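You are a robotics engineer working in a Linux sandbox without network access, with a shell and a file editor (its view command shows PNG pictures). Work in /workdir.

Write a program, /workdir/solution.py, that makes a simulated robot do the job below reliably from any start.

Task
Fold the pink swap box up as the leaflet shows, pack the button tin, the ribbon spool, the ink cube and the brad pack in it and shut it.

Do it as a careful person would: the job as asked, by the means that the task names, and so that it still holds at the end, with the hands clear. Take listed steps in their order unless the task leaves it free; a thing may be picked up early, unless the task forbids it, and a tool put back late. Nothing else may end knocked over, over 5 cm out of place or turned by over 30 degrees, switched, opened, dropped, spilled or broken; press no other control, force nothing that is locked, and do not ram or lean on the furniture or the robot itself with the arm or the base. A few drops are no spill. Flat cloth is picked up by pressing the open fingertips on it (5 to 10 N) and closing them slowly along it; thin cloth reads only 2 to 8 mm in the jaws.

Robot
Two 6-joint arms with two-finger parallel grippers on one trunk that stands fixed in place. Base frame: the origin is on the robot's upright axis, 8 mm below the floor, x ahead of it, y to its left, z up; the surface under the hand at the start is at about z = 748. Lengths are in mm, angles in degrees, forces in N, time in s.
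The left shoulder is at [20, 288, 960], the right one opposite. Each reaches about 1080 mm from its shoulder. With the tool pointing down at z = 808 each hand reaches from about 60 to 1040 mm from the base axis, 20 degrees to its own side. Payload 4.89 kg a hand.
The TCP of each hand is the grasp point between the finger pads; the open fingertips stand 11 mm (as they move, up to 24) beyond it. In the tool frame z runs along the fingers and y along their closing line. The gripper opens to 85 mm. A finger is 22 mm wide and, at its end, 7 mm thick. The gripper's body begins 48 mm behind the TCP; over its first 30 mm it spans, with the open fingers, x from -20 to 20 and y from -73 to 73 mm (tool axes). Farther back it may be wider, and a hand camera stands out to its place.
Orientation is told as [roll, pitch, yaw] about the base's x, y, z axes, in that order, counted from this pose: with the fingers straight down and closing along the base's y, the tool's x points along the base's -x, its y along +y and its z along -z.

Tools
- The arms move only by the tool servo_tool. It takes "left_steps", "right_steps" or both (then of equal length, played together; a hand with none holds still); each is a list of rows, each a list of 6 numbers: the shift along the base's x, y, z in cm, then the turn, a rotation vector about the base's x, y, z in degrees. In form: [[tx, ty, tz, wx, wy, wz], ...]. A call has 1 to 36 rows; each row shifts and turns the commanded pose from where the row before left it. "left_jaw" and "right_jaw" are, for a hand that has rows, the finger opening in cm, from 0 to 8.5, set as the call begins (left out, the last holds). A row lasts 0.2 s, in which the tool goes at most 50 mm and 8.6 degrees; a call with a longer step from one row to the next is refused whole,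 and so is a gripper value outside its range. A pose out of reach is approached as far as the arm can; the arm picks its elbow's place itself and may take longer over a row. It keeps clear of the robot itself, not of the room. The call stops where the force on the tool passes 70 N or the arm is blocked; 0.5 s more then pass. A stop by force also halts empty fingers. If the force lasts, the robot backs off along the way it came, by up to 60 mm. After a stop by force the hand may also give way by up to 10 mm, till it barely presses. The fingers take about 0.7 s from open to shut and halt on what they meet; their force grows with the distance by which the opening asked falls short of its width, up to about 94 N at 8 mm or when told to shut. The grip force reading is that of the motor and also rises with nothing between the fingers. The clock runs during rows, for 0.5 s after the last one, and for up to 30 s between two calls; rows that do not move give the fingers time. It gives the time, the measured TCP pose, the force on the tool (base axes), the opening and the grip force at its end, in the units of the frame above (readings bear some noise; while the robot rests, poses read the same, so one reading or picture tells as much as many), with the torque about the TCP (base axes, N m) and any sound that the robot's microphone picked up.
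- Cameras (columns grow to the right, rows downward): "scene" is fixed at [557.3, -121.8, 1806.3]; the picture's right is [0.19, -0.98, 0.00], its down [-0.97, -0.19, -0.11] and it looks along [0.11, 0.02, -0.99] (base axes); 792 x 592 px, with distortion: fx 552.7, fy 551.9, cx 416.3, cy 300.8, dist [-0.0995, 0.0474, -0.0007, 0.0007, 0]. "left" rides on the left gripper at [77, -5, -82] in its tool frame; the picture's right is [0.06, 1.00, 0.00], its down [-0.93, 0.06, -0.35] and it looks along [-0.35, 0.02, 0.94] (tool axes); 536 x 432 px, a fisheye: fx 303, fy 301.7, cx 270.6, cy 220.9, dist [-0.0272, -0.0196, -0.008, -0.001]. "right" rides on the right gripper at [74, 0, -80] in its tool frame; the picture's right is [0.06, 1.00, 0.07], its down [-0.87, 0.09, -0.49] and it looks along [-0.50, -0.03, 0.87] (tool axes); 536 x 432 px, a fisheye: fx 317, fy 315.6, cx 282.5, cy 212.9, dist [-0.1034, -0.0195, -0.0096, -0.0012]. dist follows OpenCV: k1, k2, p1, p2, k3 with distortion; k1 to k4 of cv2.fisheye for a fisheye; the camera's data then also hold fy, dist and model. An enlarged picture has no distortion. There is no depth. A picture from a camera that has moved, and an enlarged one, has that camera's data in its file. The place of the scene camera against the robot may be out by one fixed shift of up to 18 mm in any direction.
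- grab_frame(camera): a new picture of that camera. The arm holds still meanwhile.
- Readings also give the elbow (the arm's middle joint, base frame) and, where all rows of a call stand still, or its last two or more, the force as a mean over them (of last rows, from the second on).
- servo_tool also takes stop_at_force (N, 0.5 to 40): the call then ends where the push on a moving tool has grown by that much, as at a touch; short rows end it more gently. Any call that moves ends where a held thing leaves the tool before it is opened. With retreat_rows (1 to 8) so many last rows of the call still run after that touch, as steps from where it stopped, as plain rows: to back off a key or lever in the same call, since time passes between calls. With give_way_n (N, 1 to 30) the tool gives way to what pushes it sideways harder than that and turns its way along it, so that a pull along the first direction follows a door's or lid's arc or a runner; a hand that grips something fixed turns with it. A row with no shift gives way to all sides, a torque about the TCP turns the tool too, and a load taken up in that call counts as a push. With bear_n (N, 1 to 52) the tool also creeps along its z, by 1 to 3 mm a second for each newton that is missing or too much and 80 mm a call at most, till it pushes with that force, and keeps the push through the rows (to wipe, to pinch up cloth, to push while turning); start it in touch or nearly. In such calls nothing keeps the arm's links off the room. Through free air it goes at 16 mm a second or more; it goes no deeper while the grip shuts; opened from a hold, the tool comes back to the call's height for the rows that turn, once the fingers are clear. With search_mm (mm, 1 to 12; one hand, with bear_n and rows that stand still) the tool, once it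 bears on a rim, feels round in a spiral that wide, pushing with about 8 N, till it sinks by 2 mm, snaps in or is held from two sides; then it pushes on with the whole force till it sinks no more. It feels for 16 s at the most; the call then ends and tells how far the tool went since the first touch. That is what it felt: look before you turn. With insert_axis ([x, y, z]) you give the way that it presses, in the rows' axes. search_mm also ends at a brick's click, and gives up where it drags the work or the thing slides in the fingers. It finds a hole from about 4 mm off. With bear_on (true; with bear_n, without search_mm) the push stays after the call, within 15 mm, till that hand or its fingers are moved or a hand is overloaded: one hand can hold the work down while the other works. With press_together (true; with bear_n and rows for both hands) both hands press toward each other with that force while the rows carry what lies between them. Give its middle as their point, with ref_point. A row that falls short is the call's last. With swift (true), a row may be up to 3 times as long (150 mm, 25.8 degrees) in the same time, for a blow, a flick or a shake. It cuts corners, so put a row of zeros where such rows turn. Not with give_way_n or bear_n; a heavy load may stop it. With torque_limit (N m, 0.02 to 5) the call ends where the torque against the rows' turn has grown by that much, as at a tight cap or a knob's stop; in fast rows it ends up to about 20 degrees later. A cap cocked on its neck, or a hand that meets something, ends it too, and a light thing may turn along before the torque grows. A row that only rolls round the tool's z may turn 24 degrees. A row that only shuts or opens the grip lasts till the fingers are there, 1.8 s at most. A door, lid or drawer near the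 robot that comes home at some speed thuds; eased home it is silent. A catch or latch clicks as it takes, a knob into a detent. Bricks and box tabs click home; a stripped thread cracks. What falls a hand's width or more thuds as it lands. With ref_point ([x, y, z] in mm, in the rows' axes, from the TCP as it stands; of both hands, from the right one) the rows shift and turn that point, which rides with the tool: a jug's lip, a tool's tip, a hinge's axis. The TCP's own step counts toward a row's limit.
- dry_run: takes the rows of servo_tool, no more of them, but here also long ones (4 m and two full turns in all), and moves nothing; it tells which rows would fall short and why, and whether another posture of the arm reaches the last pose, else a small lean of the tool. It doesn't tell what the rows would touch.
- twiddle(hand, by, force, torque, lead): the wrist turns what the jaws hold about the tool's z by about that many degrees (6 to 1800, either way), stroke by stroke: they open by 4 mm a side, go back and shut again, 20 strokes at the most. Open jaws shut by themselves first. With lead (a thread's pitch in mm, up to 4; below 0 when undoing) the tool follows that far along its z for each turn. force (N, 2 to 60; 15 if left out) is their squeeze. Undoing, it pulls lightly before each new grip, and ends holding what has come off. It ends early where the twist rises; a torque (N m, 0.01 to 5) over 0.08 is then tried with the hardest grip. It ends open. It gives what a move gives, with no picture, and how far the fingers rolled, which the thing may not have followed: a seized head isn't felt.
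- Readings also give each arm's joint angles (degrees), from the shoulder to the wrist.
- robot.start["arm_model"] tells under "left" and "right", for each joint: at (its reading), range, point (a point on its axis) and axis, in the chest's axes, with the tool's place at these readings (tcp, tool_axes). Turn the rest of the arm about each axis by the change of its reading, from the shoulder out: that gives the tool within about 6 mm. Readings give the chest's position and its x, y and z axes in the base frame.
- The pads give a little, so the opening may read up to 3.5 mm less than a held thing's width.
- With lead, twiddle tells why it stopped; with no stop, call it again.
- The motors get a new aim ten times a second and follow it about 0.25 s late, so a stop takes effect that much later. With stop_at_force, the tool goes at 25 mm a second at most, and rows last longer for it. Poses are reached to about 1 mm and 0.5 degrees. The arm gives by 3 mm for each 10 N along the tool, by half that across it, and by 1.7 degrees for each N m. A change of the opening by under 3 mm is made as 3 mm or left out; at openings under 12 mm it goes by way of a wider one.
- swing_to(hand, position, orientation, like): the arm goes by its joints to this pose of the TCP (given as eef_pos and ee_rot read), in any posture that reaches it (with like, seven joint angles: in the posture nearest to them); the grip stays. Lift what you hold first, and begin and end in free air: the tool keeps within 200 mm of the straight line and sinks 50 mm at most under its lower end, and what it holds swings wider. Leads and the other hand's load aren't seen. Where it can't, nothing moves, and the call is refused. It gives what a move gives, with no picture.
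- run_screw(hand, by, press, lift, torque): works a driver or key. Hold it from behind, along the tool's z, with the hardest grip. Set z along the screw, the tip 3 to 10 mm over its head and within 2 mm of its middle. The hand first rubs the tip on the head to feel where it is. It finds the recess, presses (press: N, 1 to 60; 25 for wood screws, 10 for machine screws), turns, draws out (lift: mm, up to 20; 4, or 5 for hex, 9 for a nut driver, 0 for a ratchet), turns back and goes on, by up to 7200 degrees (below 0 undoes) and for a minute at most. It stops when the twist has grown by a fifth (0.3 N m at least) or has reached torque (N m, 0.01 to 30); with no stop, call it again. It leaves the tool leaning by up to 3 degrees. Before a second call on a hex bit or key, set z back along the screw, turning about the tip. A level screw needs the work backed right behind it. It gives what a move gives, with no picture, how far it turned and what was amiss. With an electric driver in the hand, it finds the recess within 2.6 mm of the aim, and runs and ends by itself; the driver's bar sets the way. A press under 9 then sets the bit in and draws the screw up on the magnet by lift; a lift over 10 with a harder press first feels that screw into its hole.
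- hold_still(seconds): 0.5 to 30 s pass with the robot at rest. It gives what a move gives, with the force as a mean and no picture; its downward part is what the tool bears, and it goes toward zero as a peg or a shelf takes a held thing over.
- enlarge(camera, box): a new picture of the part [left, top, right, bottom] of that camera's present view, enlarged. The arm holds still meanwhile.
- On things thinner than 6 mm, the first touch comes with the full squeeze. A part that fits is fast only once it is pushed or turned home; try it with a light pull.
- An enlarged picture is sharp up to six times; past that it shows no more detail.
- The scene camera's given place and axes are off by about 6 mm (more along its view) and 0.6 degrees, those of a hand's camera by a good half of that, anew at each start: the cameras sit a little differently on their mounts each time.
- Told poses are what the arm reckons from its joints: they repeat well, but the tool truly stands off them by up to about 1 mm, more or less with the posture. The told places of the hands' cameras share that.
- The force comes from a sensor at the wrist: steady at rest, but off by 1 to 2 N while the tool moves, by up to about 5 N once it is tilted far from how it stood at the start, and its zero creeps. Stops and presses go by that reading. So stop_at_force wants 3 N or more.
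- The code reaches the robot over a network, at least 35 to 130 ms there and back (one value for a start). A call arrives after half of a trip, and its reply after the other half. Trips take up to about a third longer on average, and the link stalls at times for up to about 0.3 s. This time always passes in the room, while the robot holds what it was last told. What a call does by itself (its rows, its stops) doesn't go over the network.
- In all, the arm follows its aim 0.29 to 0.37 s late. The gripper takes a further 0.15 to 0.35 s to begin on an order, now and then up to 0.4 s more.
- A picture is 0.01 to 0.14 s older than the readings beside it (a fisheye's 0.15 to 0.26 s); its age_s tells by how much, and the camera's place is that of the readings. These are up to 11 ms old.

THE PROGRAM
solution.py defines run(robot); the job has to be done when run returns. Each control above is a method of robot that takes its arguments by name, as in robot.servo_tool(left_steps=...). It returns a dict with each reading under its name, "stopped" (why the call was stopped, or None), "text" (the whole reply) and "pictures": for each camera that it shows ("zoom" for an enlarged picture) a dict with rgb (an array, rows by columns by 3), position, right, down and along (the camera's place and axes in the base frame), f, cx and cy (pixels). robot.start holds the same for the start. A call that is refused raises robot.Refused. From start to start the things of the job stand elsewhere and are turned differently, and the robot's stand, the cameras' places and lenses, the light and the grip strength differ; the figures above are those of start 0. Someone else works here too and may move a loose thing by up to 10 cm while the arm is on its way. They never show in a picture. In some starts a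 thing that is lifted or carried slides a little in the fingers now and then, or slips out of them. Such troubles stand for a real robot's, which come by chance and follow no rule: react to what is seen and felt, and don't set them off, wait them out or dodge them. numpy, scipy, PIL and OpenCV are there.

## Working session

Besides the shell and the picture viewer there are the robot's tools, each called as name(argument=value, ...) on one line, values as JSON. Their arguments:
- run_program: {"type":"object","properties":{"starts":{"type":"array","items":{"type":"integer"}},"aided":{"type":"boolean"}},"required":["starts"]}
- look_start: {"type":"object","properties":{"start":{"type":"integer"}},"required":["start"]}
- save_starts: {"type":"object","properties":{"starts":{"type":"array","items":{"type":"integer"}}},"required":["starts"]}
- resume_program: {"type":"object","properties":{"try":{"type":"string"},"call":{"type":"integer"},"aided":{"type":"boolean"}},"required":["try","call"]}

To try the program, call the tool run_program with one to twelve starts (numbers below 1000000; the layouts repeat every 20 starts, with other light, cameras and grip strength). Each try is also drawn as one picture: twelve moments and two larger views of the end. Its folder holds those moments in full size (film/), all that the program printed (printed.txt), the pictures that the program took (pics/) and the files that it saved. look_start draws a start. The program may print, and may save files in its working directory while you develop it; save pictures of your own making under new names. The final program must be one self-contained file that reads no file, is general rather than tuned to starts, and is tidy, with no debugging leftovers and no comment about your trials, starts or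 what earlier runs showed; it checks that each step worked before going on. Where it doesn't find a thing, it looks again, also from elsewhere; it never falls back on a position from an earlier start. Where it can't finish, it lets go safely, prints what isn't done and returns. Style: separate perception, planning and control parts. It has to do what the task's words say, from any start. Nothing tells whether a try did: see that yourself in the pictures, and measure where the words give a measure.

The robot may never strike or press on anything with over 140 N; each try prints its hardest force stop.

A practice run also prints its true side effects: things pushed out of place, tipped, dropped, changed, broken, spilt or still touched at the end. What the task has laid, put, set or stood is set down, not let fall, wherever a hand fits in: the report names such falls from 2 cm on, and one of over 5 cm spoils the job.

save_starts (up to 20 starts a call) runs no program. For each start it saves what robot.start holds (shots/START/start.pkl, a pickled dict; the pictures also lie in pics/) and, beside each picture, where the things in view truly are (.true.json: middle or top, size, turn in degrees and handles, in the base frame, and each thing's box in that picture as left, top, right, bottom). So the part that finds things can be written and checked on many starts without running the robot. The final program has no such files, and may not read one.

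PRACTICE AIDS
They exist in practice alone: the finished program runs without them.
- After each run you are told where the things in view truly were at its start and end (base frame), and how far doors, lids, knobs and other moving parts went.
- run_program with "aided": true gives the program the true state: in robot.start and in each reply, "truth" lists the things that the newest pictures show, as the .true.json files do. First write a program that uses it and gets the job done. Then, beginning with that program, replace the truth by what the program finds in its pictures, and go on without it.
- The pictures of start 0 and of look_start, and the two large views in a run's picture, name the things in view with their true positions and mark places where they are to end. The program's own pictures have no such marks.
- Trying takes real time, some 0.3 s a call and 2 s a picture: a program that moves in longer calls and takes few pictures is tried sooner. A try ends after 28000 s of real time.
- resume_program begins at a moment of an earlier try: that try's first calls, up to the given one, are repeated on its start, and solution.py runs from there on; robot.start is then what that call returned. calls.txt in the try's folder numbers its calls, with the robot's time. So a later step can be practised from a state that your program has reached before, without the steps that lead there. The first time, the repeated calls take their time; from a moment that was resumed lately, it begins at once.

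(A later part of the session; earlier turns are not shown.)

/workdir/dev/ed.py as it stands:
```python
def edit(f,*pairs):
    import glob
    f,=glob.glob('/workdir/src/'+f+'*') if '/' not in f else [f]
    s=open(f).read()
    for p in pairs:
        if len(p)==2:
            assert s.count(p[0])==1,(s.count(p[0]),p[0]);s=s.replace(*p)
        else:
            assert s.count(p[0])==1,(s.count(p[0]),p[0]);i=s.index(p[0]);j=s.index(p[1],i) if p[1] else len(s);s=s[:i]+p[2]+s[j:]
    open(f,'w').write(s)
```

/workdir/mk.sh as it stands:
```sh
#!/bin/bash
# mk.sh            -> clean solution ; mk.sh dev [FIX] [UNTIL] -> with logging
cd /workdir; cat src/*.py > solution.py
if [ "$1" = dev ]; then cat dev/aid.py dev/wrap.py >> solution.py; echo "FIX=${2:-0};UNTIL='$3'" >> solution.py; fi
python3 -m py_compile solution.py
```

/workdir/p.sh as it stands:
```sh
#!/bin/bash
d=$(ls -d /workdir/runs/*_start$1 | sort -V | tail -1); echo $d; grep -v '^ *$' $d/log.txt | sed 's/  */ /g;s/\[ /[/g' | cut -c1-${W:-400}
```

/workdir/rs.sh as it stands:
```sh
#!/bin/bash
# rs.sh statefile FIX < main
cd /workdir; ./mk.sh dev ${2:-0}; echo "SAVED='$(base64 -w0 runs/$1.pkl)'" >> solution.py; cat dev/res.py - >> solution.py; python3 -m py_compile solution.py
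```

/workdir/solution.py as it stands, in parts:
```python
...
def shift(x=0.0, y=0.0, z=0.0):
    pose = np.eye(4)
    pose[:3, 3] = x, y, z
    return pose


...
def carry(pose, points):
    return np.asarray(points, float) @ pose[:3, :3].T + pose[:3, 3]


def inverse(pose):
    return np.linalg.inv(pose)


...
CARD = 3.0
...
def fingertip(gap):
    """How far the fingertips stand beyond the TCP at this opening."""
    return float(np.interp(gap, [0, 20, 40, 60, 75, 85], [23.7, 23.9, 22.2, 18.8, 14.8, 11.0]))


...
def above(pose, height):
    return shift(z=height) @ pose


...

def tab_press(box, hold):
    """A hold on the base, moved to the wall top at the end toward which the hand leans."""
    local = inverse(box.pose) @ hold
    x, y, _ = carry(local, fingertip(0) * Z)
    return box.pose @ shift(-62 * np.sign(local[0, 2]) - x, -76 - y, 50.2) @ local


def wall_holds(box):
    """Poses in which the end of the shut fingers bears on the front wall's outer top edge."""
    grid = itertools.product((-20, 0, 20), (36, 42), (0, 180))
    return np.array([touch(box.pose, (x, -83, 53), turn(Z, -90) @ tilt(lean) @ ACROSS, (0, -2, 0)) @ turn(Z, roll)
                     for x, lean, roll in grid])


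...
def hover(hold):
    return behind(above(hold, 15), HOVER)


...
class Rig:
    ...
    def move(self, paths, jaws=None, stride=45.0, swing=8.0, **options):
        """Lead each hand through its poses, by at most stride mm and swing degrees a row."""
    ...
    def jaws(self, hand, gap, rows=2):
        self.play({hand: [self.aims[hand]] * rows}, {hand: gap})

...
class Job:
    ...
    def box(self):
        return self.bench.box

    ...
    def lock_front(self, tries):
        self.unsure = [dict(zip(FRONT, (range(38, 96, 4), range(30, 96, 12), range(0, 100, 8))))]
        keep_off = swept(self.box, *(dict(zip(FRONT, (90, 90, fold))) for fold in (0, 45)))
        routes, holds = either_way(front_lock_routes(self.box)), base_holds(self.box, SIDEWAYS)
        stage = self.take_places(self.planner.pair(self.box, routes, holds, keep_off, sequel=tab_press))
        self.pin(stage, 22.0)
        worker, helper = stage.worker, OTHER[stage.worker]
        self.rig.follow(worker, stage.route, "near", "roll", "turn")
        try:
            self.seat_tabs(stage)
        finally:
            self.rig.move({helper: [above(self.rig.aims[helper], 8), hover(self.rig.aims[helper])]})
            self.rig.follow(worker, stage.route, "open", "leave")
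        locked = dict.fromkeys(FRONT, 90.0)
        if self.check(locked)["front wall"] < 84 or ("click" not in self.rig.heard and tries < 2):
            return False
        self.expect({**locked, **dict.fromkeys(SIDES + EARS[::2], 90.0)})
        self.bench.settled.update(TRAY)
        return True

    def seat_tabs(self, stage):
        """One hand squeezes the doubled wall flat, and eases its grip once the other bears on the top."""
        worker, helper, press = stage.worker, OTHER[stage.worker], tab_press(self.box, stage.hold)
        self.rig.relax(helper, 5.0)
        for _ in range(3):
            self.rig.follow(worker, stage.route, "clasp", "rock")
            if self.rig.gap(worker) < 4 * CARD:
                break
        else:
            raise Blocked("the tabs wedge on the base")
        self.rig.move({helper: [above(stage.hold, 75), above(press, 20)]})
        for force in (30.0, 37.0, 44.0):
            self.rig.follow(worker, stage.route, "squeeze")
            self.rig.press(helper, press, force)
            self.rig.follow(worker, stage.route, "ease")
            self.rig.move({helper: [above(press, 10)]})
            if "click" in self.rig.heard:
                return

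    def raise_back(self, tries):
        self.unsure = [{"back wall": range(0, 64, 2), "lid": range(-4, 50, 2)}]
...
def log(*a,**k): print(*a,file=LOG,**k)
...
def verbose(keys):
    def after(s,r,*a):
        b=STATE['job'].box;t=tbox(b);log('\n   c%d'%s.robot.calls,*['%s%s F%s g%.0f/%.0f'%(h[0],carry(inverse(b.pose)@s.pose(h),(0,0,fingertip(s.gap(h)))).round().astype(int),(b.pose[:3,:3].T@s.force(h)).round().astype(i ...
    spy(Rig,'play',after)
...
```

View /workdir/dev/m.png

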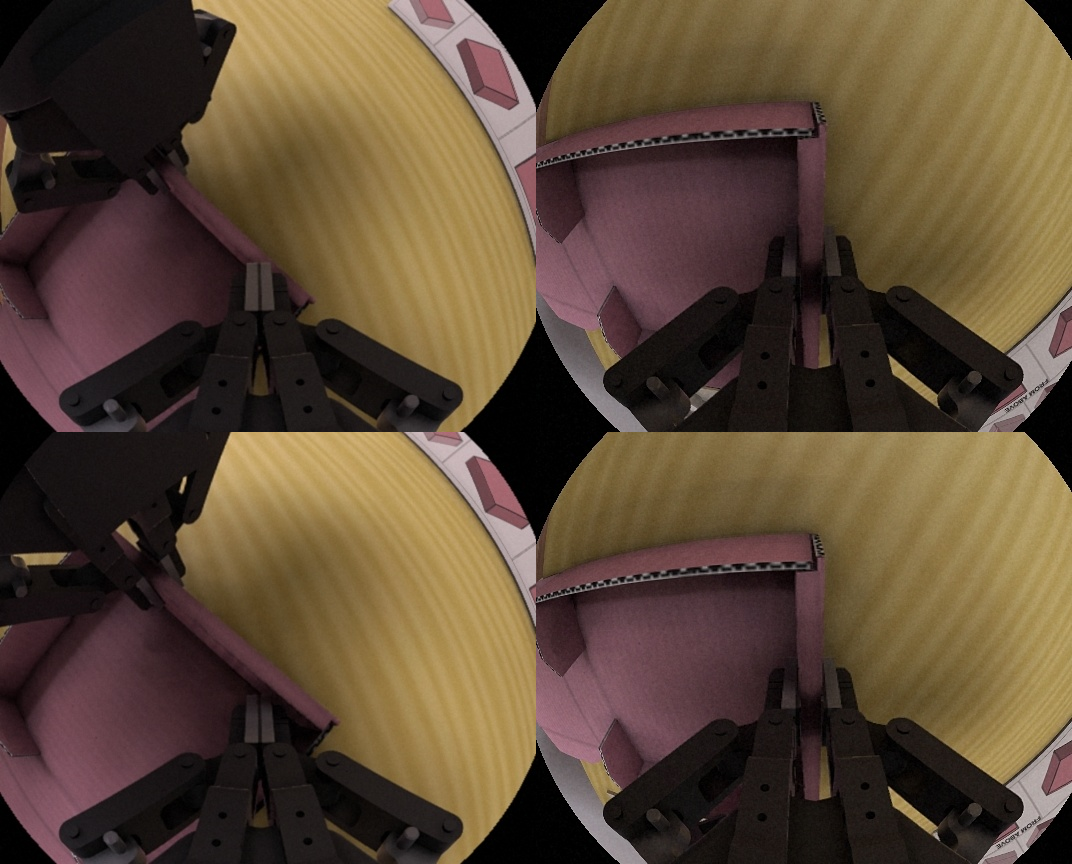

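```bash
cd /workdir && sleep 200; cat /tmp/mock.txt; pgrep -f mock2 | wc -l
```

```text
0 l37 r35 l37 l39 r39 l36 l39 r38 r37 r21 l38 l39 S45:38 S-135:35 S90:33 Fr40 Fr39 Fr39 Fr39 l36 | t=463 calls=211 pics=64 cpu=51
1 l37 l18 r39 l37 l37 l39 l36 l29 r36 r12 l37 l39 S15:39 S-135:35 S60:34 Fr39 Fr39 Fr39 Fr39 l36 | t=460 calls=211 pics=64 cpu=43
2 l37 r35 l37 l39 r39 l39 l38 r38 r37 r21 l38 l39 S45:38 S-150:35 S90:33 Fr39 Fr39 Fr39 Fr39 l36 | t=466 calls=211 pics=64 cpu=53
3 l37 D[12 -8] r35 l39 l39 r38 l39 l39 r38 r36 r21 D[ 12 -62] l38 l39 S75:37 S-90:34 S30:35 Fr39 Fr39 Fr39 Fr40 l36 | t=482 calls=225 pics=70 cpu=46
4 l37 r35 r39 l38 r39 l39 l38 r38 r37 r21 l22 l39 S45:38 S-150:35 S75:33 Fr39 Fr40 Fr39 Fr39 l35 | t=465 calls=211 pics=64 cpu=48
5 l37 D[28 38] r35 l39 l39 r27 l38 l39 r38 r36 r21 l38 l39 S45:38 S-75:37 S45:34 Fr39 Fr39 Fr39 Fr38 l35 | t=470 calls=218 pics=67 cpu=47
6 l37 D[-14  -5] r35 l39 l39 l38 r38 l39 r38 l37 l21 D[ 24 -24] r38 r39 S45:37 S-135:36 S150:14 Fr39 Fr39 Fr39 Fr37 l31 | t=484 calls=225 pics=70 cpu=49
7 l37 r35 l37 l39 r39 l24 l38 r38 r37 r21 l38 l39 S45:38 S-135:35 S90:33 Fr39 Fr39 Fr39 Fr39 l36 | t=464 calls=211 pics=64 cpu=49
8 l37 D[-14  -5] r35 l39 l39 l37 r36 l39 r38 l37 l21 D[  5 -14] r38 r39 S45:38 S-135:36 S150:14 Fr39 Fr39 Fr39 Fr36 l21 | t=481 calls=225 pics=70 cpu=53
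9 l37 D[ 28 -10] l34 l38 l39 r38 l39 l38 r38 r36 l21 D[  8 -67] l38 l39 S90:37 S-75:37 S-15:35 Fr38 Fr39 Fr39 Fr39 l36 | t=487 calls=225 pics=70 cpu=43
10 l37 D[29 -8] l35 l39 l39 r38 r39 l39 r38 r36 l21 D[-20 -72] l38 l39 S75:37 S-60:37 S45:34 Fr39 Fr39 Fr39 Fr39 l35 | t=487 calls=225 pics=70 cpu=45
11 l37 r34 l39 l39 l38 r38 l38 r38 l36 l21 r38 r39 S15:39 S-60:37 S75:30 Fr37 Fr36 Fr39 Fr34 r32 | t=467 calls=211 pics=64 cpu=37
12 l37 r35 l39 l39 r38 r39 l39 r38 l25 l21 D[ 87 -65] r24 r38 S15:39 S-135:36 S0:28 Fr30 Fr39 Fr39 Fr39 r28 | t=472 calls=218 pics=67 cpu=59
13 r37 D[32 10] l35 r39 l39 r38 l38 l38 r38 D[17 12] l32 l21 D[ -2 -15] l37 l39 S-135:36 S30:36 S120:33 Fr39 Fr39 Fr39 Fr39 l36 | t=492 calls=232 pics=73 cpu=40
14 l37 D[21  4] r35 l39 l39 r37 r39 l39 r38 D[-12  63] r27 r11 D[ -1 -54] l38 l38 S45:37 S-60:38 S45:34 Fr31 Fr37 Fr29 Fr35 l35 | t=500 calls=232 pics=73 cpu=48
15 r37 l35 r39 l39 r38 l39 r38 l38 r37 r10 l38 l39 S0:39 S-150:35 S105:33 Fr39 Fr39 Fr39 Fr37 l36 | t=466 calls=211 pics=64 cpu=41
16 l37 l35 r39 l39 l38 l39 r38 l38 D[14 26] r36 r21 D[ 52 -62] l38 l39 S-15:39 S-90:34 S30:35 Fr38 Fr39 Fr39 Fr39 l35 | t=483 calls=225 pics=70 cpu=41
17 l35 D[-29 -69] l20 r39 l39 r39 l39 l36 l29 r36 r21 l38 l39 S75:38 S-165:35 S75:34 Fl37 Fl39 Fl39 Fl39 l36 | t=477 calls=218 pics=67 cpu=36
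18 l21 D[  7 175] l35 l39 r39 l39 r38 r38 l35 l37 l10 r39 r39 S105:30 S-45:31 S-45:27 Fr39 Fr39 Fr39 Fr22 r36 | t=476 calls=218 pics=67 cpu=39
19 l37 r35 l39 r37 l38 r38 l39 r38 l37 l21 D[  -8 -117] r38 r39 S15:37 S-75:37 S-30:19 Fr39 Fr39 Fr39 Fr38 r19 | t=477 calls=218 pics=67 cpu=65
0
```

```bash
cd /workdir && python3 - <<'E'
exec(open('dev/ed.py').read())
edit('30',('def tab_press(box, hold):','def wall_holds','''def tab_press(box, hold):
    """A hold on the base, moved so that the fingers' lowest edge stands on one end of the wall top."""
    local = inverse(box.pose) @ hold
    tip, along = carry(local, fingertip(0) * Z), local[:3, 2]
    edge = tip + (tip[2] - CARD) * (along[2] * along - Z) / (1 - along[2] ** 2)
    return box.pose @ shift(*((-66 * np.sign(along[0]), -76.5, 53.2) - edge)) @ local


'''))
edit('60',('''            self.rig.move({helper: [above(press, 10)]})
            if "click" in self.rig.heard:
                return
''','''            if "click" in self.rig.heard:
                return self.rig.jaws(worker, 16.0, 3)
            self.rig.move({helper: [above(press, 10)]})
'''),('[above(self.rig.aims[helper], 8), hover(self.rig.aims[helper])]','[above(self.rig.aims[helper], 15), hover(self.rig.aims[helper])]'))
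E
./rs.sh 062_start58/state_170 <<'E'
def main(job):
    verbose('fw wt iw ls rs lfe rfe');log(job.todo[0][1](0))
E
tail -1 solution.py
```

```text
    verbose('fw wt iw ls rs lfe rfe');log(job.todo[0][1](0))
```

resume_program(try="062_start58", call=170, aided=true)

```text
start 58: the program ran to its end; ended at 352 s after 22 calls; force stops 0; side effects: none; picture: runs/070_start58/film.png
truly, at the start (base frame, mm): pink swap box middle [780.0, 248.0, 733.0], turned 151.0 degrees; button tin middle [872.0, -94.0, 748.0], turned -65.0 degrees; pink swap box inside top [779.0, 246.0, 735.0], turned 151.0 degrees; ribbon spool middle [911.0, -198.0, 748.0], turned 164.0 degrees; ink cube middle [844.0, -146.0, 748.0], turned -33.0 degrees; brad pack middle [969.0, -108.0, 747.0], turned -52.0 degrees; pink swap box right side middle [677.0, 304.0, 733.0], turned to 0.0 degrees (shut 90.0, open 0.0); pink swap box right front ear middle [729.0, 398.0, 733.0], turned to -0.0 degrees (shut 90.0, open 0.0); pink swap box front wall middle [831.0, 341.0, 733.0], turned to -0.0 degrees (shut 90.0, open 0.0); pink swap box wall top middle [845.0, 366.0, 733.0], turned to -0.0 degrees (shut 90.0, open 0.0); pink swap box inner wall middle [858.0, 391.0, 733.0], turned to -0.0 degrees (shut 90.0, open 0.0); pink swap box right back ear middle [626.0, 210.0, 733.0], turned to 0.0 degrees (shut 90.0, open 0.0); pink swap box back wall middle [728.0, 154.0, 733.0], turned to -0.0 degrees (shut 90.0, open 0.0); pink swap box left side middle [882.0, 191.0, 733.0], turned to 0.0 degrees (shut 90.0, open 0.0); pink swap box left front ear middle [933.0, 286.0, 733.0], turned to -0.0 degrees (shut 90.0, open 0.0); pink swap box lid flap middle [633.0, -20.0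, 733.0], turned to 0.0 degrees (shut 90.0, open 0.0)
truly, at the end (base frame, mm): pink swap box middle [698.0, 95.0, 734.0], turned 150.0 degrees; button tin middle [872.0, -94.0, 748.0], turned -65.0 degrees; pink swap box inside top [697.0, 94.0, 735.0], turned 150.0 degrees; ribbon spool middle [911.0, -198.0, 748.0], turned 164.0 degrees; ink cube middle [844.0, -146.0, 748.0], turned -33.0 degrees; brad pack middle [969.0, -108.0, 747.0], turned -52.0 degrees; pink swap box right side middle [619.0, 140.0, 759.0], turned to 91.4 degrees (shut 90.0, open 0.0); pink swap box lid middle [594.0, -85.0, 733.0], turned to -0.4 degrees (shut 90.0, open 0.0); pink swap box right back ear middle [604.0, 58.0, 758.0], turned to 88.1 degrees (shut 90.0, open 0.0); pink swap box right front ear middle [684.0, 194.0, 758.0], turned to 89.6 degrees (shut 90.0, open 0.0); pink swap box left back ear middle [713.0, -5.0, 758.0], turned to 86.9 degrees (shut 90.0, open 0.0); pink swap box right lid wing middle [500.0, -35.0, 733.0], turned to 0.0 degrees (shut 90.0, open 0.0); pink swap box back wall middle [645.0, 2.0, 734.0], turned to 0.2 degrees (shut 90.0, open 0.0); pink swap box wall top middle [737.0, 163.0, 784.0], turned to 87.0 degrees (shut 90.0, open 0.0); pink swap box lid flap middle [546.0, -169.0, 733.0], turned to -0.0 degrees (shut 90.0, open 0.0); pink swap box left lid wing middle [685.0, -141.0, 733.0], turned to 0.1 degrees (shut 90.0, open 0.0)
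truly, parts that move: pink swap box right side turns from 90 (shut) to 0 (open) degrees: 0 at the start, 0 to 91.9 on the way, 91.4 at the end; pink swap box right front ear turns from 90 (shut) to 0 (open) degrees: -0 at the start, -0 to 90.1 on the way, 89.6 at the end; pink swap box front wall turns from 90 (shut) to 0 (open) degrees: -0 at the start, -0 to 90.5 on the way, 89.4 at the end; pink swap box wall top turns from 90 (shut) to 0 (open) degrees: -0 at the start, -0 to 98.9 on the way, 87 at the end; pink swap box inner wall turns from 90 (shut) to 0 (open) degrees: -0 at the start, -0 to 116.4 on the way, 92.2 at the end; pink swap box right back ear turns from 90 (shut) to 0 (open) degrees: 0 at the start, 0 to 88.2 on the way, 88.1 at the end; pink swap box back wall turns from 90 (shut) to 0 (open) degrees: -0 at the start, -0.3 to 0.2 on the way, 0.2 at the end; pink swap box left side turns from 90 (shut) to 0 (open) degrees: 0 at the start, 0 to 91.9 on the way, 91.4 at the end
```

```bash
cd /workdir && W=1500 ./p.sh 58 | sed 's/ \[[-0-9 ]*\] t.*//' | tail -16
```

```text
 c6 l[29 -66 31] F[0 0 4] g54/1 t0 fw=90 wt=87 iw=27 ls=92 rs=92 lfe=90 rfe=90 
 c7 l[30 -66 28] F[1 -1 5] g35/1 t0 fw=90 wt=98 iw=30 ls=92 rs=92 lfe=90 rfe=90 l:near+roll+turn
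 c8 r[-1 35 10] F[-1 -1 4] g0/21 t0 fw=90 wt=98 iw=30 ls=92 rs=92 lfe=90 rfe=90 
 c9 l[29 -72 25] F[0 1 6] g31/0 t0 fw=90 wt=99 iw=46 ls=92 rs=92 lfe=90 rfe=90 
 c10 l[29 -78 27] F[1 2 8] g9/31 t0 fw=90 wt=63 iw=116 ls=91 rs=91 lfe=90 rfe=90 l:clasp+rock
 c11 r[-60 -83 80] F[0 1 0] g0/25 t0 fw=90 wt=64 iw=116 ls=91 rs=91 lfe=90 rfe=90 
 c12 l[29 -78 27] F[0 0 8] g9/31 t0 fw=90 wt=64 iw=116 ls=91 rs=91 lfe=90 rfe=90 l:squeeze
 c13 r[-60 -84 62] F[3 3 25] g0/25 t0 fw=90 wt=65 iw=114 ls=91 rs=91 lfe=90 rfe=90 press r 25N
 c14 l[29 -79 26] F[-1 -1 0] g10/3 t0 fw=90 wt=87 iw=94 ls=91 rs=91 lfe=90 rfe=90 heard: click, click l:ease
 c15 l[29 -78 27] F[0 0 1] g16/0 t0 fw=89 wt=87 iw=92 ls=91 rs=91 lfe=90 rfe=90 heard: click, click
 c16 r[-103 -38 142] F[-1 0 0] g0/25 t0 fw=89 wt=87 iw=92 ls=91 rs=91 lfe=90 rfe=90 heard: click, click
 c17 l[30 -62 37] F[0 0 0] g85/0 t0 fw=89 wt=87 iw=92 ls=91 rs=91 lfe=90 rfe=90 heard: click, click
 c18 l[30 -62 149] F[0 0 0] g85/0 t0 fw=89 wt=87 iw=92 ls=91 rs=91 lfe=90 rfe=90 heard: click, click l:open+leave
 c19 l[189 -41 286] F[0 0 0] g85/0 r[21 193 285] F[0 0 -1] g85/0 t0 wt=87 rs=91 rfe=90 heard: click, click
 L1 0.91 fw=89 wt=71(-16) iw=21 ls=91 rs=93 lfe=78 rfe=78(-11) lbe=88 rbe=90
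True
```

```bash
cd /workdir && ./mk.sh dev && tail -5 solution.py | cut -c1-160; cat q.sh
```

```text
    try: _run(Spy(robot))
    except Exception:
        import traceback;print(traceback.format_exc()[-900:])
    log('\nreal',time.time()-t)
FIX=0;UNTIL=''
#!/bin/bash
# condensed logs: only steps with retries / stops, plus key numbers
for s in "$@"; do d=$(ls -d /workdir/runs/*_start$s | sort -V | tail -1); python3 - $d <<'P'
import sys,re
d=sys.argv[1];t=re.sub(r' +',' ',open(d+'/log.txt').read()).replace('[ ','[');S=t.split('\n#')[1:]
print('==',d.split('/')[-1],open(d+'/printed.txt').read().strip()[:90])
head=lambda s:s.split(' t=')[0].strip()
for i,s in enumerate(S):
    nxt=head(S[i+1]) if i+1<len(S) else ''
    retry=re.fullmatch(r'(raise_side \d|(?!raise_side)[a-z_ ]+) \d',nxt)
    odd=retry or 'BLOCKED' in s or 'None' in s or re.search(r'STOP@\d+ (?!.*left the tool)',s) or re.search(r'moved \[[^\]]*\d\d\.',s)
    if odd: print('#'+re.sub(r'\s*\n\s*',' ¶ ',s)[:900])
A=[float(x) for x in re.findall(r'\n L\d+[^\n]*? (0\.\d\d|1\.00) ',t)];G=[float(x) for x in re.findall(r' gl \S+ (\d\.\d\d)',t)]
print('  looks min',min(A,default=0),'glance min',min(G,default=0),'| squeezes',t.count(':squeeze'),'rocks',t.count('clasp+rock'),'| wings',re.findall(r'dwell \S+ \S+[^\n]*?([lr]w=1\d\d)',t),'| end',re.findall(r'\n L\d+([^\n]*)',t)[-1])
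P
done
```

run_program(starts=[26,41,42,43,50,51,52,53,54,55], aided=true)

```text
start 26: the program ran to its end; ended at 698 s after 376 calls; force stops 0; side effects: none; picture: runs/071_start26/film.png
truly, at the start (base frame, mm): pink swap box middle [611.0, -58.0, 740.0], turned -109.0 degrees; button tin middle [693.0, -408.0, 753.0], turned -71.0 degrees; pink swap box inside top [612.0, -59.0, 741.0], turned -109.0 degrees; ribbon spool middle [616.0, -286.0, 753.0], turned 48.0 degrees; ink cube middle [629.0, -364.0, 754.0], turned 37.0 degrees; brad pack middle [698.0, -310.0, 752.0], turned -52.0 degrees; pink swap box left side middle [649.0, 52.0, 740.0], turned to 0.0 degrees (shut 90.0, open 0.0); pink swap box left back ear middle [749.0, 17.0, 740.0], turned to 0.0 degrees (shut 90.0, open 0.0); pink swap box left front ear middle [547.0, 87.0, 740.0], turned to -0.0 degrees (shut 90.0, open 0.0); pink swap box back wall middle [712.0, -93.0, 740.0], turned to -0.0 degrees (shut 90.0, open 0.0); pink swap box front wall middle [510.0, -23.0, 740.0], turned to -0.0 degrees (shut 90.0, open 0.0); pink swap box wall top middle [483.0, -14.0, 740.0], turned to -0.0 degrees (shut 90.0, open 0.0); pink swap box inner wall middle [457.0, -5.0, 740.0], turned to -0.0 degrees (shut 90.0, open 0.0); pink swap box left lid wing middle [845.0, -27.0, 740.0], turned to 0.0 degrees (shut 90.0, open 0.0); pink swap box right side middle [573.0, -168.0, 740.0], turned to 0.0 degrees (shut 90.0, open 0.0); pink swap box lid middle [808.0, -126.0, 740.0], turned to 0.0 degrees (shut 90.0, open 0.0)
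truly, at the end (base frame, mm): pink swap box middle [567.0, -52.0, 740.0], turned -48.0 degrees; button tin middle [529.0, -46.0, 750.0], turned -57.0 degrees; pink swap box inside top [568.0, -51.0, 741.0], turned -48.0 degrees; ribbon spool middle [576.0, -1.0, 751.0], turned 60.0 degrees; ink cube middle [569.0, -97.0, 751.0], turned 42.0 degrees; brad pack middle [619.0, -51.0, 750.0], turned -138.0 degrees; pink swap box wall top middle [509.0, -105.0, 790.0], turned to 89.5 degrees (shut 90.0, open 0.0); pink swap box left lid wing middle [514.0, 14.0, 768.0], turned to 98.7 degrees (shut 90.0, open 0.0); pink swap box left side middle [506.0, 16.0, 765.0], turned to 90.0 degrees (shut 90.0, open 0.0); pink swap box front wall middle [506.0, -107.0, 765.0], turned to 89.4 degrees (shut 90.0, open 0.0); pink swap box right front ear middle [550.0, -150.0, 764.0], turned to 89.6 degrees (shut 90.0, open 0.0); pink swap box inner wall middle [512.0, -102.0, 765.0], turned to 89.7 degrees (shut 90.0, open 0.0); pink swap box lid flap middle [515.0, -99.0, 764.0], turned to 85.4 degrees (shut 90.0, open 0.0); pink swap box left back ear middle [583.0, 48.0, 765.0], turned to 89.5 degrees (shut 90.0, open 0.0); pink swap box lid middle [572.0, -47.0, 787.0], turned to 94.3 degrees (shut 90.0, open 0.0); pink swap box back wall middle [628.0, 4.0, 765.0], turned to 87.6 degrees (shut 90.0, open 0.0)
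truly, parts that move: pink swap box left side turns from 90 (shut) to 0 (open) degrees: 0 at the start, 0 to 159.4 on the way, 90 at the end; pink swap box left back ear turns from 90 (shut) to 0 (open) degrees: 0 at the start, -73.6 to 150.3 on the way, 89.5 at the end; pink swap box left front ear turns from 90 (shut) to 0 (open) degrees: -0 at the start, -73.6 to 148.2 on the way, 89.6 at the end; pink swap box back wall turns from 90 (shut) to 0 (open) degrees: -0 at the start, -0.4 to 89 on the way, 87.6 at the end; pink swap box front wall turns from 90 (shut) to 0 (open) degrees: -0 at the start, -0 to 90.5 on the way, 89.4 at the end; pink swap box wall top turns from 90 (shut) to 0 (open) degrees: -0 at the start, -0 to 98.5 on the way, 89.5 at the end; pink swap box inner wall turns from 90 (shut) to 0 (open) degrees: -0 at the start, -0 to 117.9 on the way, 89.7 at the end; pink swap box left lid wing turns from 90 (shut) to 0 (open) degrees: 0 at the start, 0 to 169.1 on the way, 98.7 at the end
The box is folded, packed and shut.

start 41: the program ran to its end; ended at 33 s after 24 calls; force stops 0; side effects: none; picture: runs/071_start41/film.png
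truly, at the start (base frame, mm): pink swap box middle [570.0, 82.0, 737.0], turned 7.0 degrees; button tin middle [551.0, -240.0, 751.0], turned -163.0 degrees; pink swap box inside top [570.0, 84.0, 738.0], turned 7.0 degrees; ribbon spool middle [431.0, -270.0, 751.0], turned -162.0 degrees; ink cube middle [487.0, -202.0, 751.0], turned -45.0 degrees; brad pack middle [519.0, -313.0, 751.0], turned 20.0 degrees; pink swap box right side middle [686.0, 97.0, 737.0], turned to 0.0 degrees (shut 90.0, open 0.0); pink swap box right front ear middle [699.0, -10.0, 737.0], turned to -0.0 degrees (shut 90.0, open 0.0); pink swap box front wall middle [583.0, -24.0, 737.0], turned to -0.0 degrees (shut 90.0, open 0.0); pink swap box wall top middle [586.0, -52.0, 737.0], turned to -0.0 degrees (shut 90.0, open 0.0); pink swap box right back ear middle [673.0, 202.0, 737.0], turned to 0.0 degrees (shut 90.0, open 0.0); pink swap box back wall middle [557.0, 188.0, 737.0], turned to -0.0 degrees (shut 90.0, open 0.0); pink swap box inner wall middle [590.0, -79.0, 737.0], turned to -0.0 degrees (shut 90.0, open 0.0); pink swap box left side middle [454.0, 68.0, 737.0], turned to 0.0 degrees (shut 90.0, open 0.0); pink swap box left front ear middle [467.0, -38.0, 737.0], turned to -0.0 degrees (shut 90.0, open 0.0); pink swap box left back ear middle [441.0, 174.0, 737.0], turned to 0.0 degrees (shut 90.0, open 0.0)
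truly, at the end (base frame, mm): pink swap box middle [570.0, 82.0, 737.0], turned 7.0 degrees; button tin middle [551.0, -240.0, 751.0], turned -163.0 degrees; pink swap box inside top [570.0, 84.0, 738.0], turned 7.0 degrees; ribbon spool middle [431.0, -270.0, 751.0], turned -162.0 degrees; ink cube middle [487.0, -202.0, 751.0], turned -45.0 degrees; brad pack middle [519.0, -313.0, 751.0], turned 20.0 degrees; pink swap box lid flap middle [533.0, 385.0, 737.0], turned to -0.0 degrees (shut 90.0, open 0.0); pink swap box left lid wing middle [439.0, 279.0, 737.0], turned to 0.0 degrees (shut 90.0, open 0.0); supplies board middle [508.0, -251.0, 738.0], turned 156.0 degrees; pink swap box lid middle [545.0, 289.0, 737.0], turned to -0.0 degrees (shut 90.0, open 0.0); pink swap box left front ear middle [467.0, -39.0, 737.0], turned to -0.0 degrees (shut 90.0, open 0.0)
truly, parts that move: pink swap box right side turns from 90 (shut) to 0 (open) degrees: 0 at the start, 0 to 0 on the way, 0 at the end; pink swap box right front ear turns from 90 (shut) to 0 (open) degrees: -0 at the start, -0 to -0 on the way, -0 at the end; pink swap box front wall turns from 90 (shut) to 0 (open) degrees: -0 at the start, -0 to -0 on the way, -0 at the end; pink swap box wall top turns from 90 (shut) to 0 (open) degrees: -0 at the start, -0 to -0 on the way, -0 at the end; pink swap box right back ear turns from 90 (shut) to 0 (open) degrees: 0 at the start, 0 to 0 on the way, 0 at the end; pink swap box back wall turns from 90 (shut) to 0 (open) degrees: -0 at the start, -0 to -0 on the way, 0 at the end; pink swap box inner wall turns from 90 (shut) to 0 (open) degrees: -0 at the start, -0 to -0 on the way, -0 at the end; pink swap box left side turns from 90 (shut) to 0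 (open) degrees: 0 at the start, 0 to 0 on the way, 0 at the end
Stopped: the box is not to be seen. Not done: find the box; raise one side; raise the other side; fold in the left front ear; fold in the left back ear; fold in the right front ear; fold in the right back ear; square the left side; square the right side; raise the front wall; lock the front wall over the ears; raise the back wall; fold the lid's wings and flap; pack the button tin; pack the ribbon spool; pack the ink cube; pack the brad pack; shut the box.

start 42: the program ran to its end; ended at 657 s after 351 calls; force stops 0; side effects: none; picture: runs/071_start42/film.png
truly, at the start (base frame, mm): pink swap box middle [619.0, 73.0, 750.0], turned -22.0 degrees; button tin middle [644.0, -370.0, 765.0], turned 70.0 degrees; pink swap box inside top [620.0, 75.0, 752.0], turned -22.0 degrees; ribbon spool middle [596.0, -256.0, 764.0], turned -110.0 degrees; ink cube middle [679.0, -313.0, 765.0], turned 156.0 degrees; brad pack middle [579.0, -330.0, 764.0], turned -95.0 degrees; pink swap box back wall middle [659.0, 172.0, 750.0], turned to -0.0 degrees (shut 90.0, open 0.0); pink swap box left side middle [511.0, 117.0, 750.0], turned to 0.0 degrees (shut 90.0, open 0.0); pink swap box left back ear middle [551.0, 215.0, 750.0], turned to 0.0 degrees (shut 90.0, open 0.0); pink swap box front wall middle [579.0, -26.0, 750.0], turned to -0.0 degrees (shut 90.0, open 0.0); pink swap box right side middle [727.0, 29.0, 750.0], turned to 0.0 degrees (shut 90.0, open 0.0); pink swap box right back ear middle [767.0, 127.0, 750.0], turned to 0.0 degrees (shut 90.0, open 0.0); pink swap box left front ear middle [470.0, 18.0, 750.0], turned to -0.0 degrees (shut 90.0, open 0.0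); pink swap box lid middle [698.0, 266.0, 750.0], turned to 0.0 degrees (shut 90.0, open 0.0); pink swap box wall top middle [568.0, -52.0, 750.0], turned to -0.0 degrees (shut 90.0, open 0.0); pink swap box left lid wing middle [601.0, 309.0, 750.0], turned to 0.0 degrees (shut 90.0, open 0.0)
truly, at the end (base frame, mm): pink swap box middle [627.0, 78.0, 750.0], turned -38.0 degrees; button tin middle [588.0, 76.0, 762.0], turned 93.0 degrees; pink swap box inside top [628.0, 79.0, 752.0], turned -38.0 degrees; ribbon spool middle [626.0, 125.0, 761.0], turned -118.0 degrees; ink cube middle [636.0, 30.0, 762.0], turned 141.0 degrees; brad pack middle [679.0, 82.0, 760.0], turned -129.0 degrees; pink swap box wall top middle [579.0, 16.0, 800.0], turned to 90.3 degrees (shut 90.0, open 0.0); pink swap box left lid wing middle [564.0, 133.0, 778.0], turned to 98.0 degrees (shut 90.0, open 0.0); pink swap box left side middle [556.0, 134.0, 775.0], turned to 90.6 degrees (shut 90.0, open 0.0); pink swap box front wall middle [577.0, 13.0, 775.0], turned to 89.4 degrees (shut 90.0, open 0.0); pink swap box inner wall middle [581.0, 19.0, 776.0], turned to 88.8 degrees (shut 90.0, open 0.0); pink swap box lid flap middle [584.0, 22.0, 774.0], turned to 85.2 degrees (shut 90.0, open 0.0); pink swap box left back ear middle [626.0, 178.0, 775.0], turned to 89.5 degrees (shut 90.0, open 0.0); pink swap box left front ear middle [530.0, 54.0, 775.0], turned to 89.6 degrees (shut 90.0, open 0.0); pink swap box lid middle [632.0, 83.0, 797.0], turned to 94.6 degrees (shut 90.0, open 0.0); pink swap box back wall middle [679.0, 142.0, 775.0], turned to 87.7 degrees (shut 90.0, open 0.0)
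truly, parts that move: pink swap box back wall turns from 90 (shut) to 0 (open) degrees: -0 at the start, -0.2 to 90.5 on the way, 87.7 at the end; pink swap box left side turns from 90 (shut) to 0 (open) degrees: 0 at the start, 0 to 158.6 on the way, 90.6 at the end; pink swap box left back ear turns from 90 (shut) to 0 (open) degrees: 0 at the start, -71.3 to 149.9 on the way, 89.5 at the end; pink swap box front wall turns from 90 (shut) to 0 (open) degrees: -0 at the start, -0 to 90.5 on the way, 89.4 at the end; pink swap box right side turns from 90 (shut) to 0 (open) degrees: 0 at the start, 0 to 158.9 on the way, 91.4 at the end; pink swap box right back ear turns from 90 (shut) to 0 (open) degrees: 0 at the start, -72.1 to 149.9 on the way, 89.5 at the end; pink swap box left front ear turns from 90 (shut) to 0 (open) degrees: -0 at the start, -71.3 to 148.9 on the way, 89.6 at the end; pink swap box lid turns from 90 (shut) to 0 (open) degrees: 0 at the start, 0 to 94.6 on the way, 94.6 at the end
The box is folded, packed and shut.

start 43: the program ran to its end; ended at 693 s after 391 calls; force stops 0; side effects: none; picture: runs/071_start43/film.png
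truly, at the start (base frame, mm): pink swap box middle [583.0, 54.0, 750.0], turned -56.0 degrees; button tin middle [498.0, -277.0, 764.0], turned -164.0 degrees; pink swap box inside top [585.0, 55.0, 752.0], turned -56.0 degrees; ribbon spool middle [620.0, -291.0, 764.0], turned 59.0 degrees; ink cube middle [562.0, -307.0, 765.0], turned 2.0 degrees; brad pack middle [530.0, -212.0, 764.0], turned -130.0 degrees; pink swap box back wall middle [672.0, 113.0, 750.0], turned to -0.0 degrees (shut 90.0, open 0.0); pink swap box left back ear middle [607.0, 210.0, 750.0], turned to 0.0 degrees (shut 90.0, open 0.0); pink swap box left side middle [519.0, 151.0, 750.0], turned to 0.0 degrees (shut 90.0, open 0.0); pink swap box lid middle [757.0, 169.0, 750.0], turned to 0.0 degrees (shut 90.0, open 0.0); pink swap box left lid wing middle [701.0, 259.0, 750.0], turned to 0.0 degrees (shut 90.0, open 0.0); pink swap box right back ear middle [736.0, 16.0, 750.0], turned to 0.0 degrees (shut 90.0, open 0.0); pink swap box right side middle [648.0, -43.0, 750.0], turned to 0.0 degrees (shut 90.0, open 0.0); pink swap box front wall middle [494.0, -5.0, 750.0], turned to -0.0 degrees (shut 90.0, open 0.0); supplies board middle [556.0, -278.0, 752.0], turned -37.0 degrees; pink swap box left front ear middle [429.0, 91.0, 750.0], turned to -0.0 degrees (shut 90.0, open 0.0)
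truly, at the end (base frame, mm): pink swap box middle [568.0, 15.0, 750.0], turned -45.0 degrees; button tin middle [528.0, 16.0, 761.0], turned -149.0 degrees; pink swap box inside top [569.0, 16.0, 752.0], turned -45.0 degrees; ribbon spool middle [574.0, 63.0, 761.0], turned 74.0 degrees; ink cube middle [569.0, -32.0, 762.0], turned 44.0 degrees; brad pack middle [617.0, 13.0, 761.0], turned -136.0 degrees; pink swap box wall top middle [513.0, -41.0, 800.0], turned to 89.6 degrees (shut 90.0, open 0.0); pink swap box left lid wing middle [511.0, 77.0, 778.0], turned to 98.5 degrees (shut 90.0, open 0.0); pink swap box left side middle [503.0, 79.0, 775.0], turned to 90.2 degrees (shut 90.0, open 0.0); pink swap box front wall middle [510.0, -43.0, 775.0], turned to 89.4 degrees (shut 90.0, open 0.0); pink swap box inner wall middle [515.0, -38.0, 776.0], turned to 89.6 degrees (shut 90.0, open 0.0); pink swap box lid flap middle [519.0, -35.0, 774.0], turned to 85.5 degrees (shut 90.0, open 0.0); pink swap box left back ear middle [578.0, 115.0, 775.0], turned to 89.5 degrees (shut 90.0, open 0.0); pink swap box left front ear middle [469.0, 3.0, 775.0], turned to 89.6 degrees (shut 90.0, open 0.0); pink swap box lid middle [573.0, 20.0, 798.0], turned to 94.2 degrees (shut 90.0, open 0.0); supplies board middle [556.0, -278.0, 752.0], turned -37.0 degrees
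truly, parts that move: pink swap box back wall turns from 90 (shut) to 0 (open) degrees: -0 at the start, -0.1 to 90.5 on the way, 87.6 at the end; pink swap box left back ear turns from 90 (shut) to 0 (open) degrees: 0 at the start, -72.4 to 152.2 on the way, 89.5 at the end; pink swap box left side turns from 90 (shut) to 0 (open) degrees: 0 at the start, 0 to 159 on the way, 90.2 at the end; pink swap box lid turns from 90 (shut) to 0 (open) degrees: 0 at the start, 0 to 94.2 on the way, 94.2 at the end; pink swap box left lid wing turns from 90 (shut) to 0 (open) degrees: 0 at the start, 0 to 169.1 on the way, 98.5 at the end; pink swap box right back ear turns from 90 (shut) to 0 (open) degrees: 0 at the start, -70.8 to 154.8 on the way, 89.6 at the end; pink swap box right side turns from 90 (shut) to 0 (open) degrees: 0 at the start, 0 to 158.5 on the way, 90 at the end; pink swap box front wall turns from 90 (shut) to 0 (open) degrees: -0 at the start, -0 to 90.5 on the way, 89.4 at the end
The box is folded, packed and shut.

start 50: the program ran to its end; ended at 675 s after 359 calls; force stops 0; side effects: none; picture: runs/071_start50/film.png
truly, at the start (base frame, mm): pink swap box middle [596.0, -17.0, 732.0], turned -74.0 degrees; button tin middle [644.0, -278.0, 745.0], turned 26.0 degrees; pink swap box inside top [598.0, -17.0, 733.0], turned -74.0 degrees; ribbon spool middle [657.0, -419.0, 746.0], turned -134.0 degrees; ink cube middle [597.0, -359.0, 745.0], turned 159.0 degrees; brad pack middle [688.0, -353.0, 745.0], turned -136.0 degrees; pink swap box left side middle [564.0, 95.0, 732.0], turned to 0.0 degrees (shut 90.0, open 0.0); supplies board middle [644.0, -362.0, 733.0], turned -135.0 degrees; pink swap box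 left front ear middle [461.0, 65.0, 732.0], turned to -0.0 degrees (shut 90.0, open 0.0); pink swap box left back ear middle [666.0, 124.0, 732.0], turned to 0.0 degrees (shut 90.0, open 0.0); pink swap box front wall middle [493.0, -47.0, 732.0], turned to -0.0 degrees (shut 90.0, open 0.0); pink swap box wall top middle [466.0, -54.0, 732.0], turned to -0.0 degrees (shut 90.0, open 0.0); pink swap box back wall middle [699.0, 12.0, 732.0], turned to -0.0 degrees (shut 90.0, open 0.0); pink swap box inner wall middle [439.0, -62.0, 732.0], turned to -0.0 degrees (shut 90.0, open 0.0); pink swap box right front ear middle [524.0, -159.0, 732.0], turned to -0.0 degrees (shut 90.0, open 0.0); pink swap box right side middle [628.0, -130.0, 732.0], turned to 0.0 degrees (shut 90.0, open 0.0)
truly, at the end (base frame, mm): pink swap box middle [536.0, -11.0, 732.0], turned -119.0 degrees; button tin middle [528.0, 28.0, 742.0], turned 27.0 degrees; pink swap box inside top [538.0, -12.0, 733.0], turned -119.0 degrees; ribbon spool middle [584.0, -5.0, 744.0], turned 167.0 degrees; ink cube middle [493.0, -29.0, 743.0], turned 151.0 degrees; brad pack middle [552.0, -63.0, 743.0], turned 150.0 degrees; pink swap box wall top middle [467.0, 26.0, 782.0], turned to 93.8 degrees (shut 90.0, open 0.0); pink swap box right side middle [492.0, -91.0, 757.0], turned to 91.3 degrees (shut 90.0, open 0.0); pink swap box right lid wing middle [499.0, -88.0, 759.0], turned to 95.6 degrees (shut 90.0, open 0.0); pink swap box front wall middle [464.0, 28.0, 757.0], turned to 89.5 degrees (shut 90.0, open 0.0); pink swap box inner wall middle [471.0, 25.0, 757.0], turned to 85.3 degrees (shut 90.0, open 0.0); pink swap box lid flap middle [475.0, 22.0, 755.0], turned to 85.0 degrees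 (shut 90.0, open 0.0); pink swap box right back ear middle [575.0, -104.0, 756.0], turned to 89.5 degrees (shut 90.0, open 0.0); pink swap box lid middle [542.0, -15.0, 779.0], turned to 94.7 degrees (shut 90.0, open 0.0); pink swap box left side middle [580.0, 69.0, 757.0], turned to 90.7 degrees (shut 90.0, open 0.0); pink swap box left lid wing middle [581.0, 60.0, 760.0], turned to 98.5 degrees (shut 90.0, open 0.0)
truly, parts that move: pink swap box left side turns from 90 (shut) to 0 (open) degrees: 0 at the start, 0 to 159.4 on the way, 90.7 at the end; pink swap box left front ear turns from 90 (shut) to 0 (open) degrees: -0 at the start, -73.8 to 149 on the way, 89.6 at the end; pink swap box left back ear turns from 90 (shut) to 0 (open) degrees: 0 at the start, -73.8 to 150.6 on the way, 89.5 at the end; pink swap box front wall turns from 90 (shut) to 0 (open) degrees: -0 at the start, -0 to 90.5 on the way, 89.5 at the end; pink swap box wall top turns from 90 (shut) to 0 (open) degrees: -0 at the start, -0 to 98.6 on the way, 93.8 at the end; pink swap box back wall turns from 90 (shut) to 0 (open) degrees: -0 at the start, -0.1 to 90.5 on the way, 87.7 at the end; pink swap box inner wall turns from 90 (shut) to 0 (open) degrees: -0 at the start, -0 to 109.8 on the way, 85.3 at the end; pink swap box right front ear turns from 90 (shut) to 0 (open) degrees: -0 at the start, -73.1 to 149.8 on the way, 89.6 at the end
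The box is folded, packed and shut.

start 51: the program ran to its end; ended at 646 s after 347 calls; force stops 0; side effects: none; picture: runs/071_start51/film.png
truly, at the start (base frame, mm): pink swap box middle [519.0, -1.0, 741.0], turned -144.0 degrees; button tin middle [454.0, -421.0, 756.0], turned 32.0 degrees; pink swap box inside top [520.0, -3.0, 743.0], turned -144.0 degrees; ribbon spool middle [414.0, -314.0, 757.0], turned -10.0 degrees; ink cube middle [474.0, -344.0, 756.0], turned 52.0 degrees; brad pack middle [390.0, -367.0, 755.0], turned -16.0 degrees; pink swap box left side middle [614.0, 67.0, 741.0], turned to 0.0 degrees (shut 90.0, open 0.0); pink swap box back wall middle [581.0, -88.0, 741.0], turned to -0.0 degrees (shut 90.0, open 0.0); supplies board middle [432.0, -366.0, 743.0], turned 52.0 degrees; pink swap box left back ear middle [675.0, -20.0, 741.0], turned to 0.0 degrees (shut 90.0, open 0.0); pink swap box front wall middle [457.0, 86.0, 741.0], turned to -0.0 degrees (shut 90.0, open 0.0); pink swap box left front ear middle [551.0, 154.0, 741.0], turned to -0.0 degrees (shut 90.0, open 0.0); pink swap box wall top middle [440.0, 109.0, 741.0], turned to -0.0 degrees (shut 90.0, open 0.0); pink swap box right side middle [424.0, -69.0, 741.0], turned to 0.0 degrees (shut 90.0, open 0.0); pink swap box inner wall middle [424.0, 131.0, 741.0], turned to -0.0 degrees (shut 90.0, open 0.0); pink swap box right back ear middle [486.0, -155.0, 741.0], turned to 0.0 degrees (shut 90.0, open 0.0)
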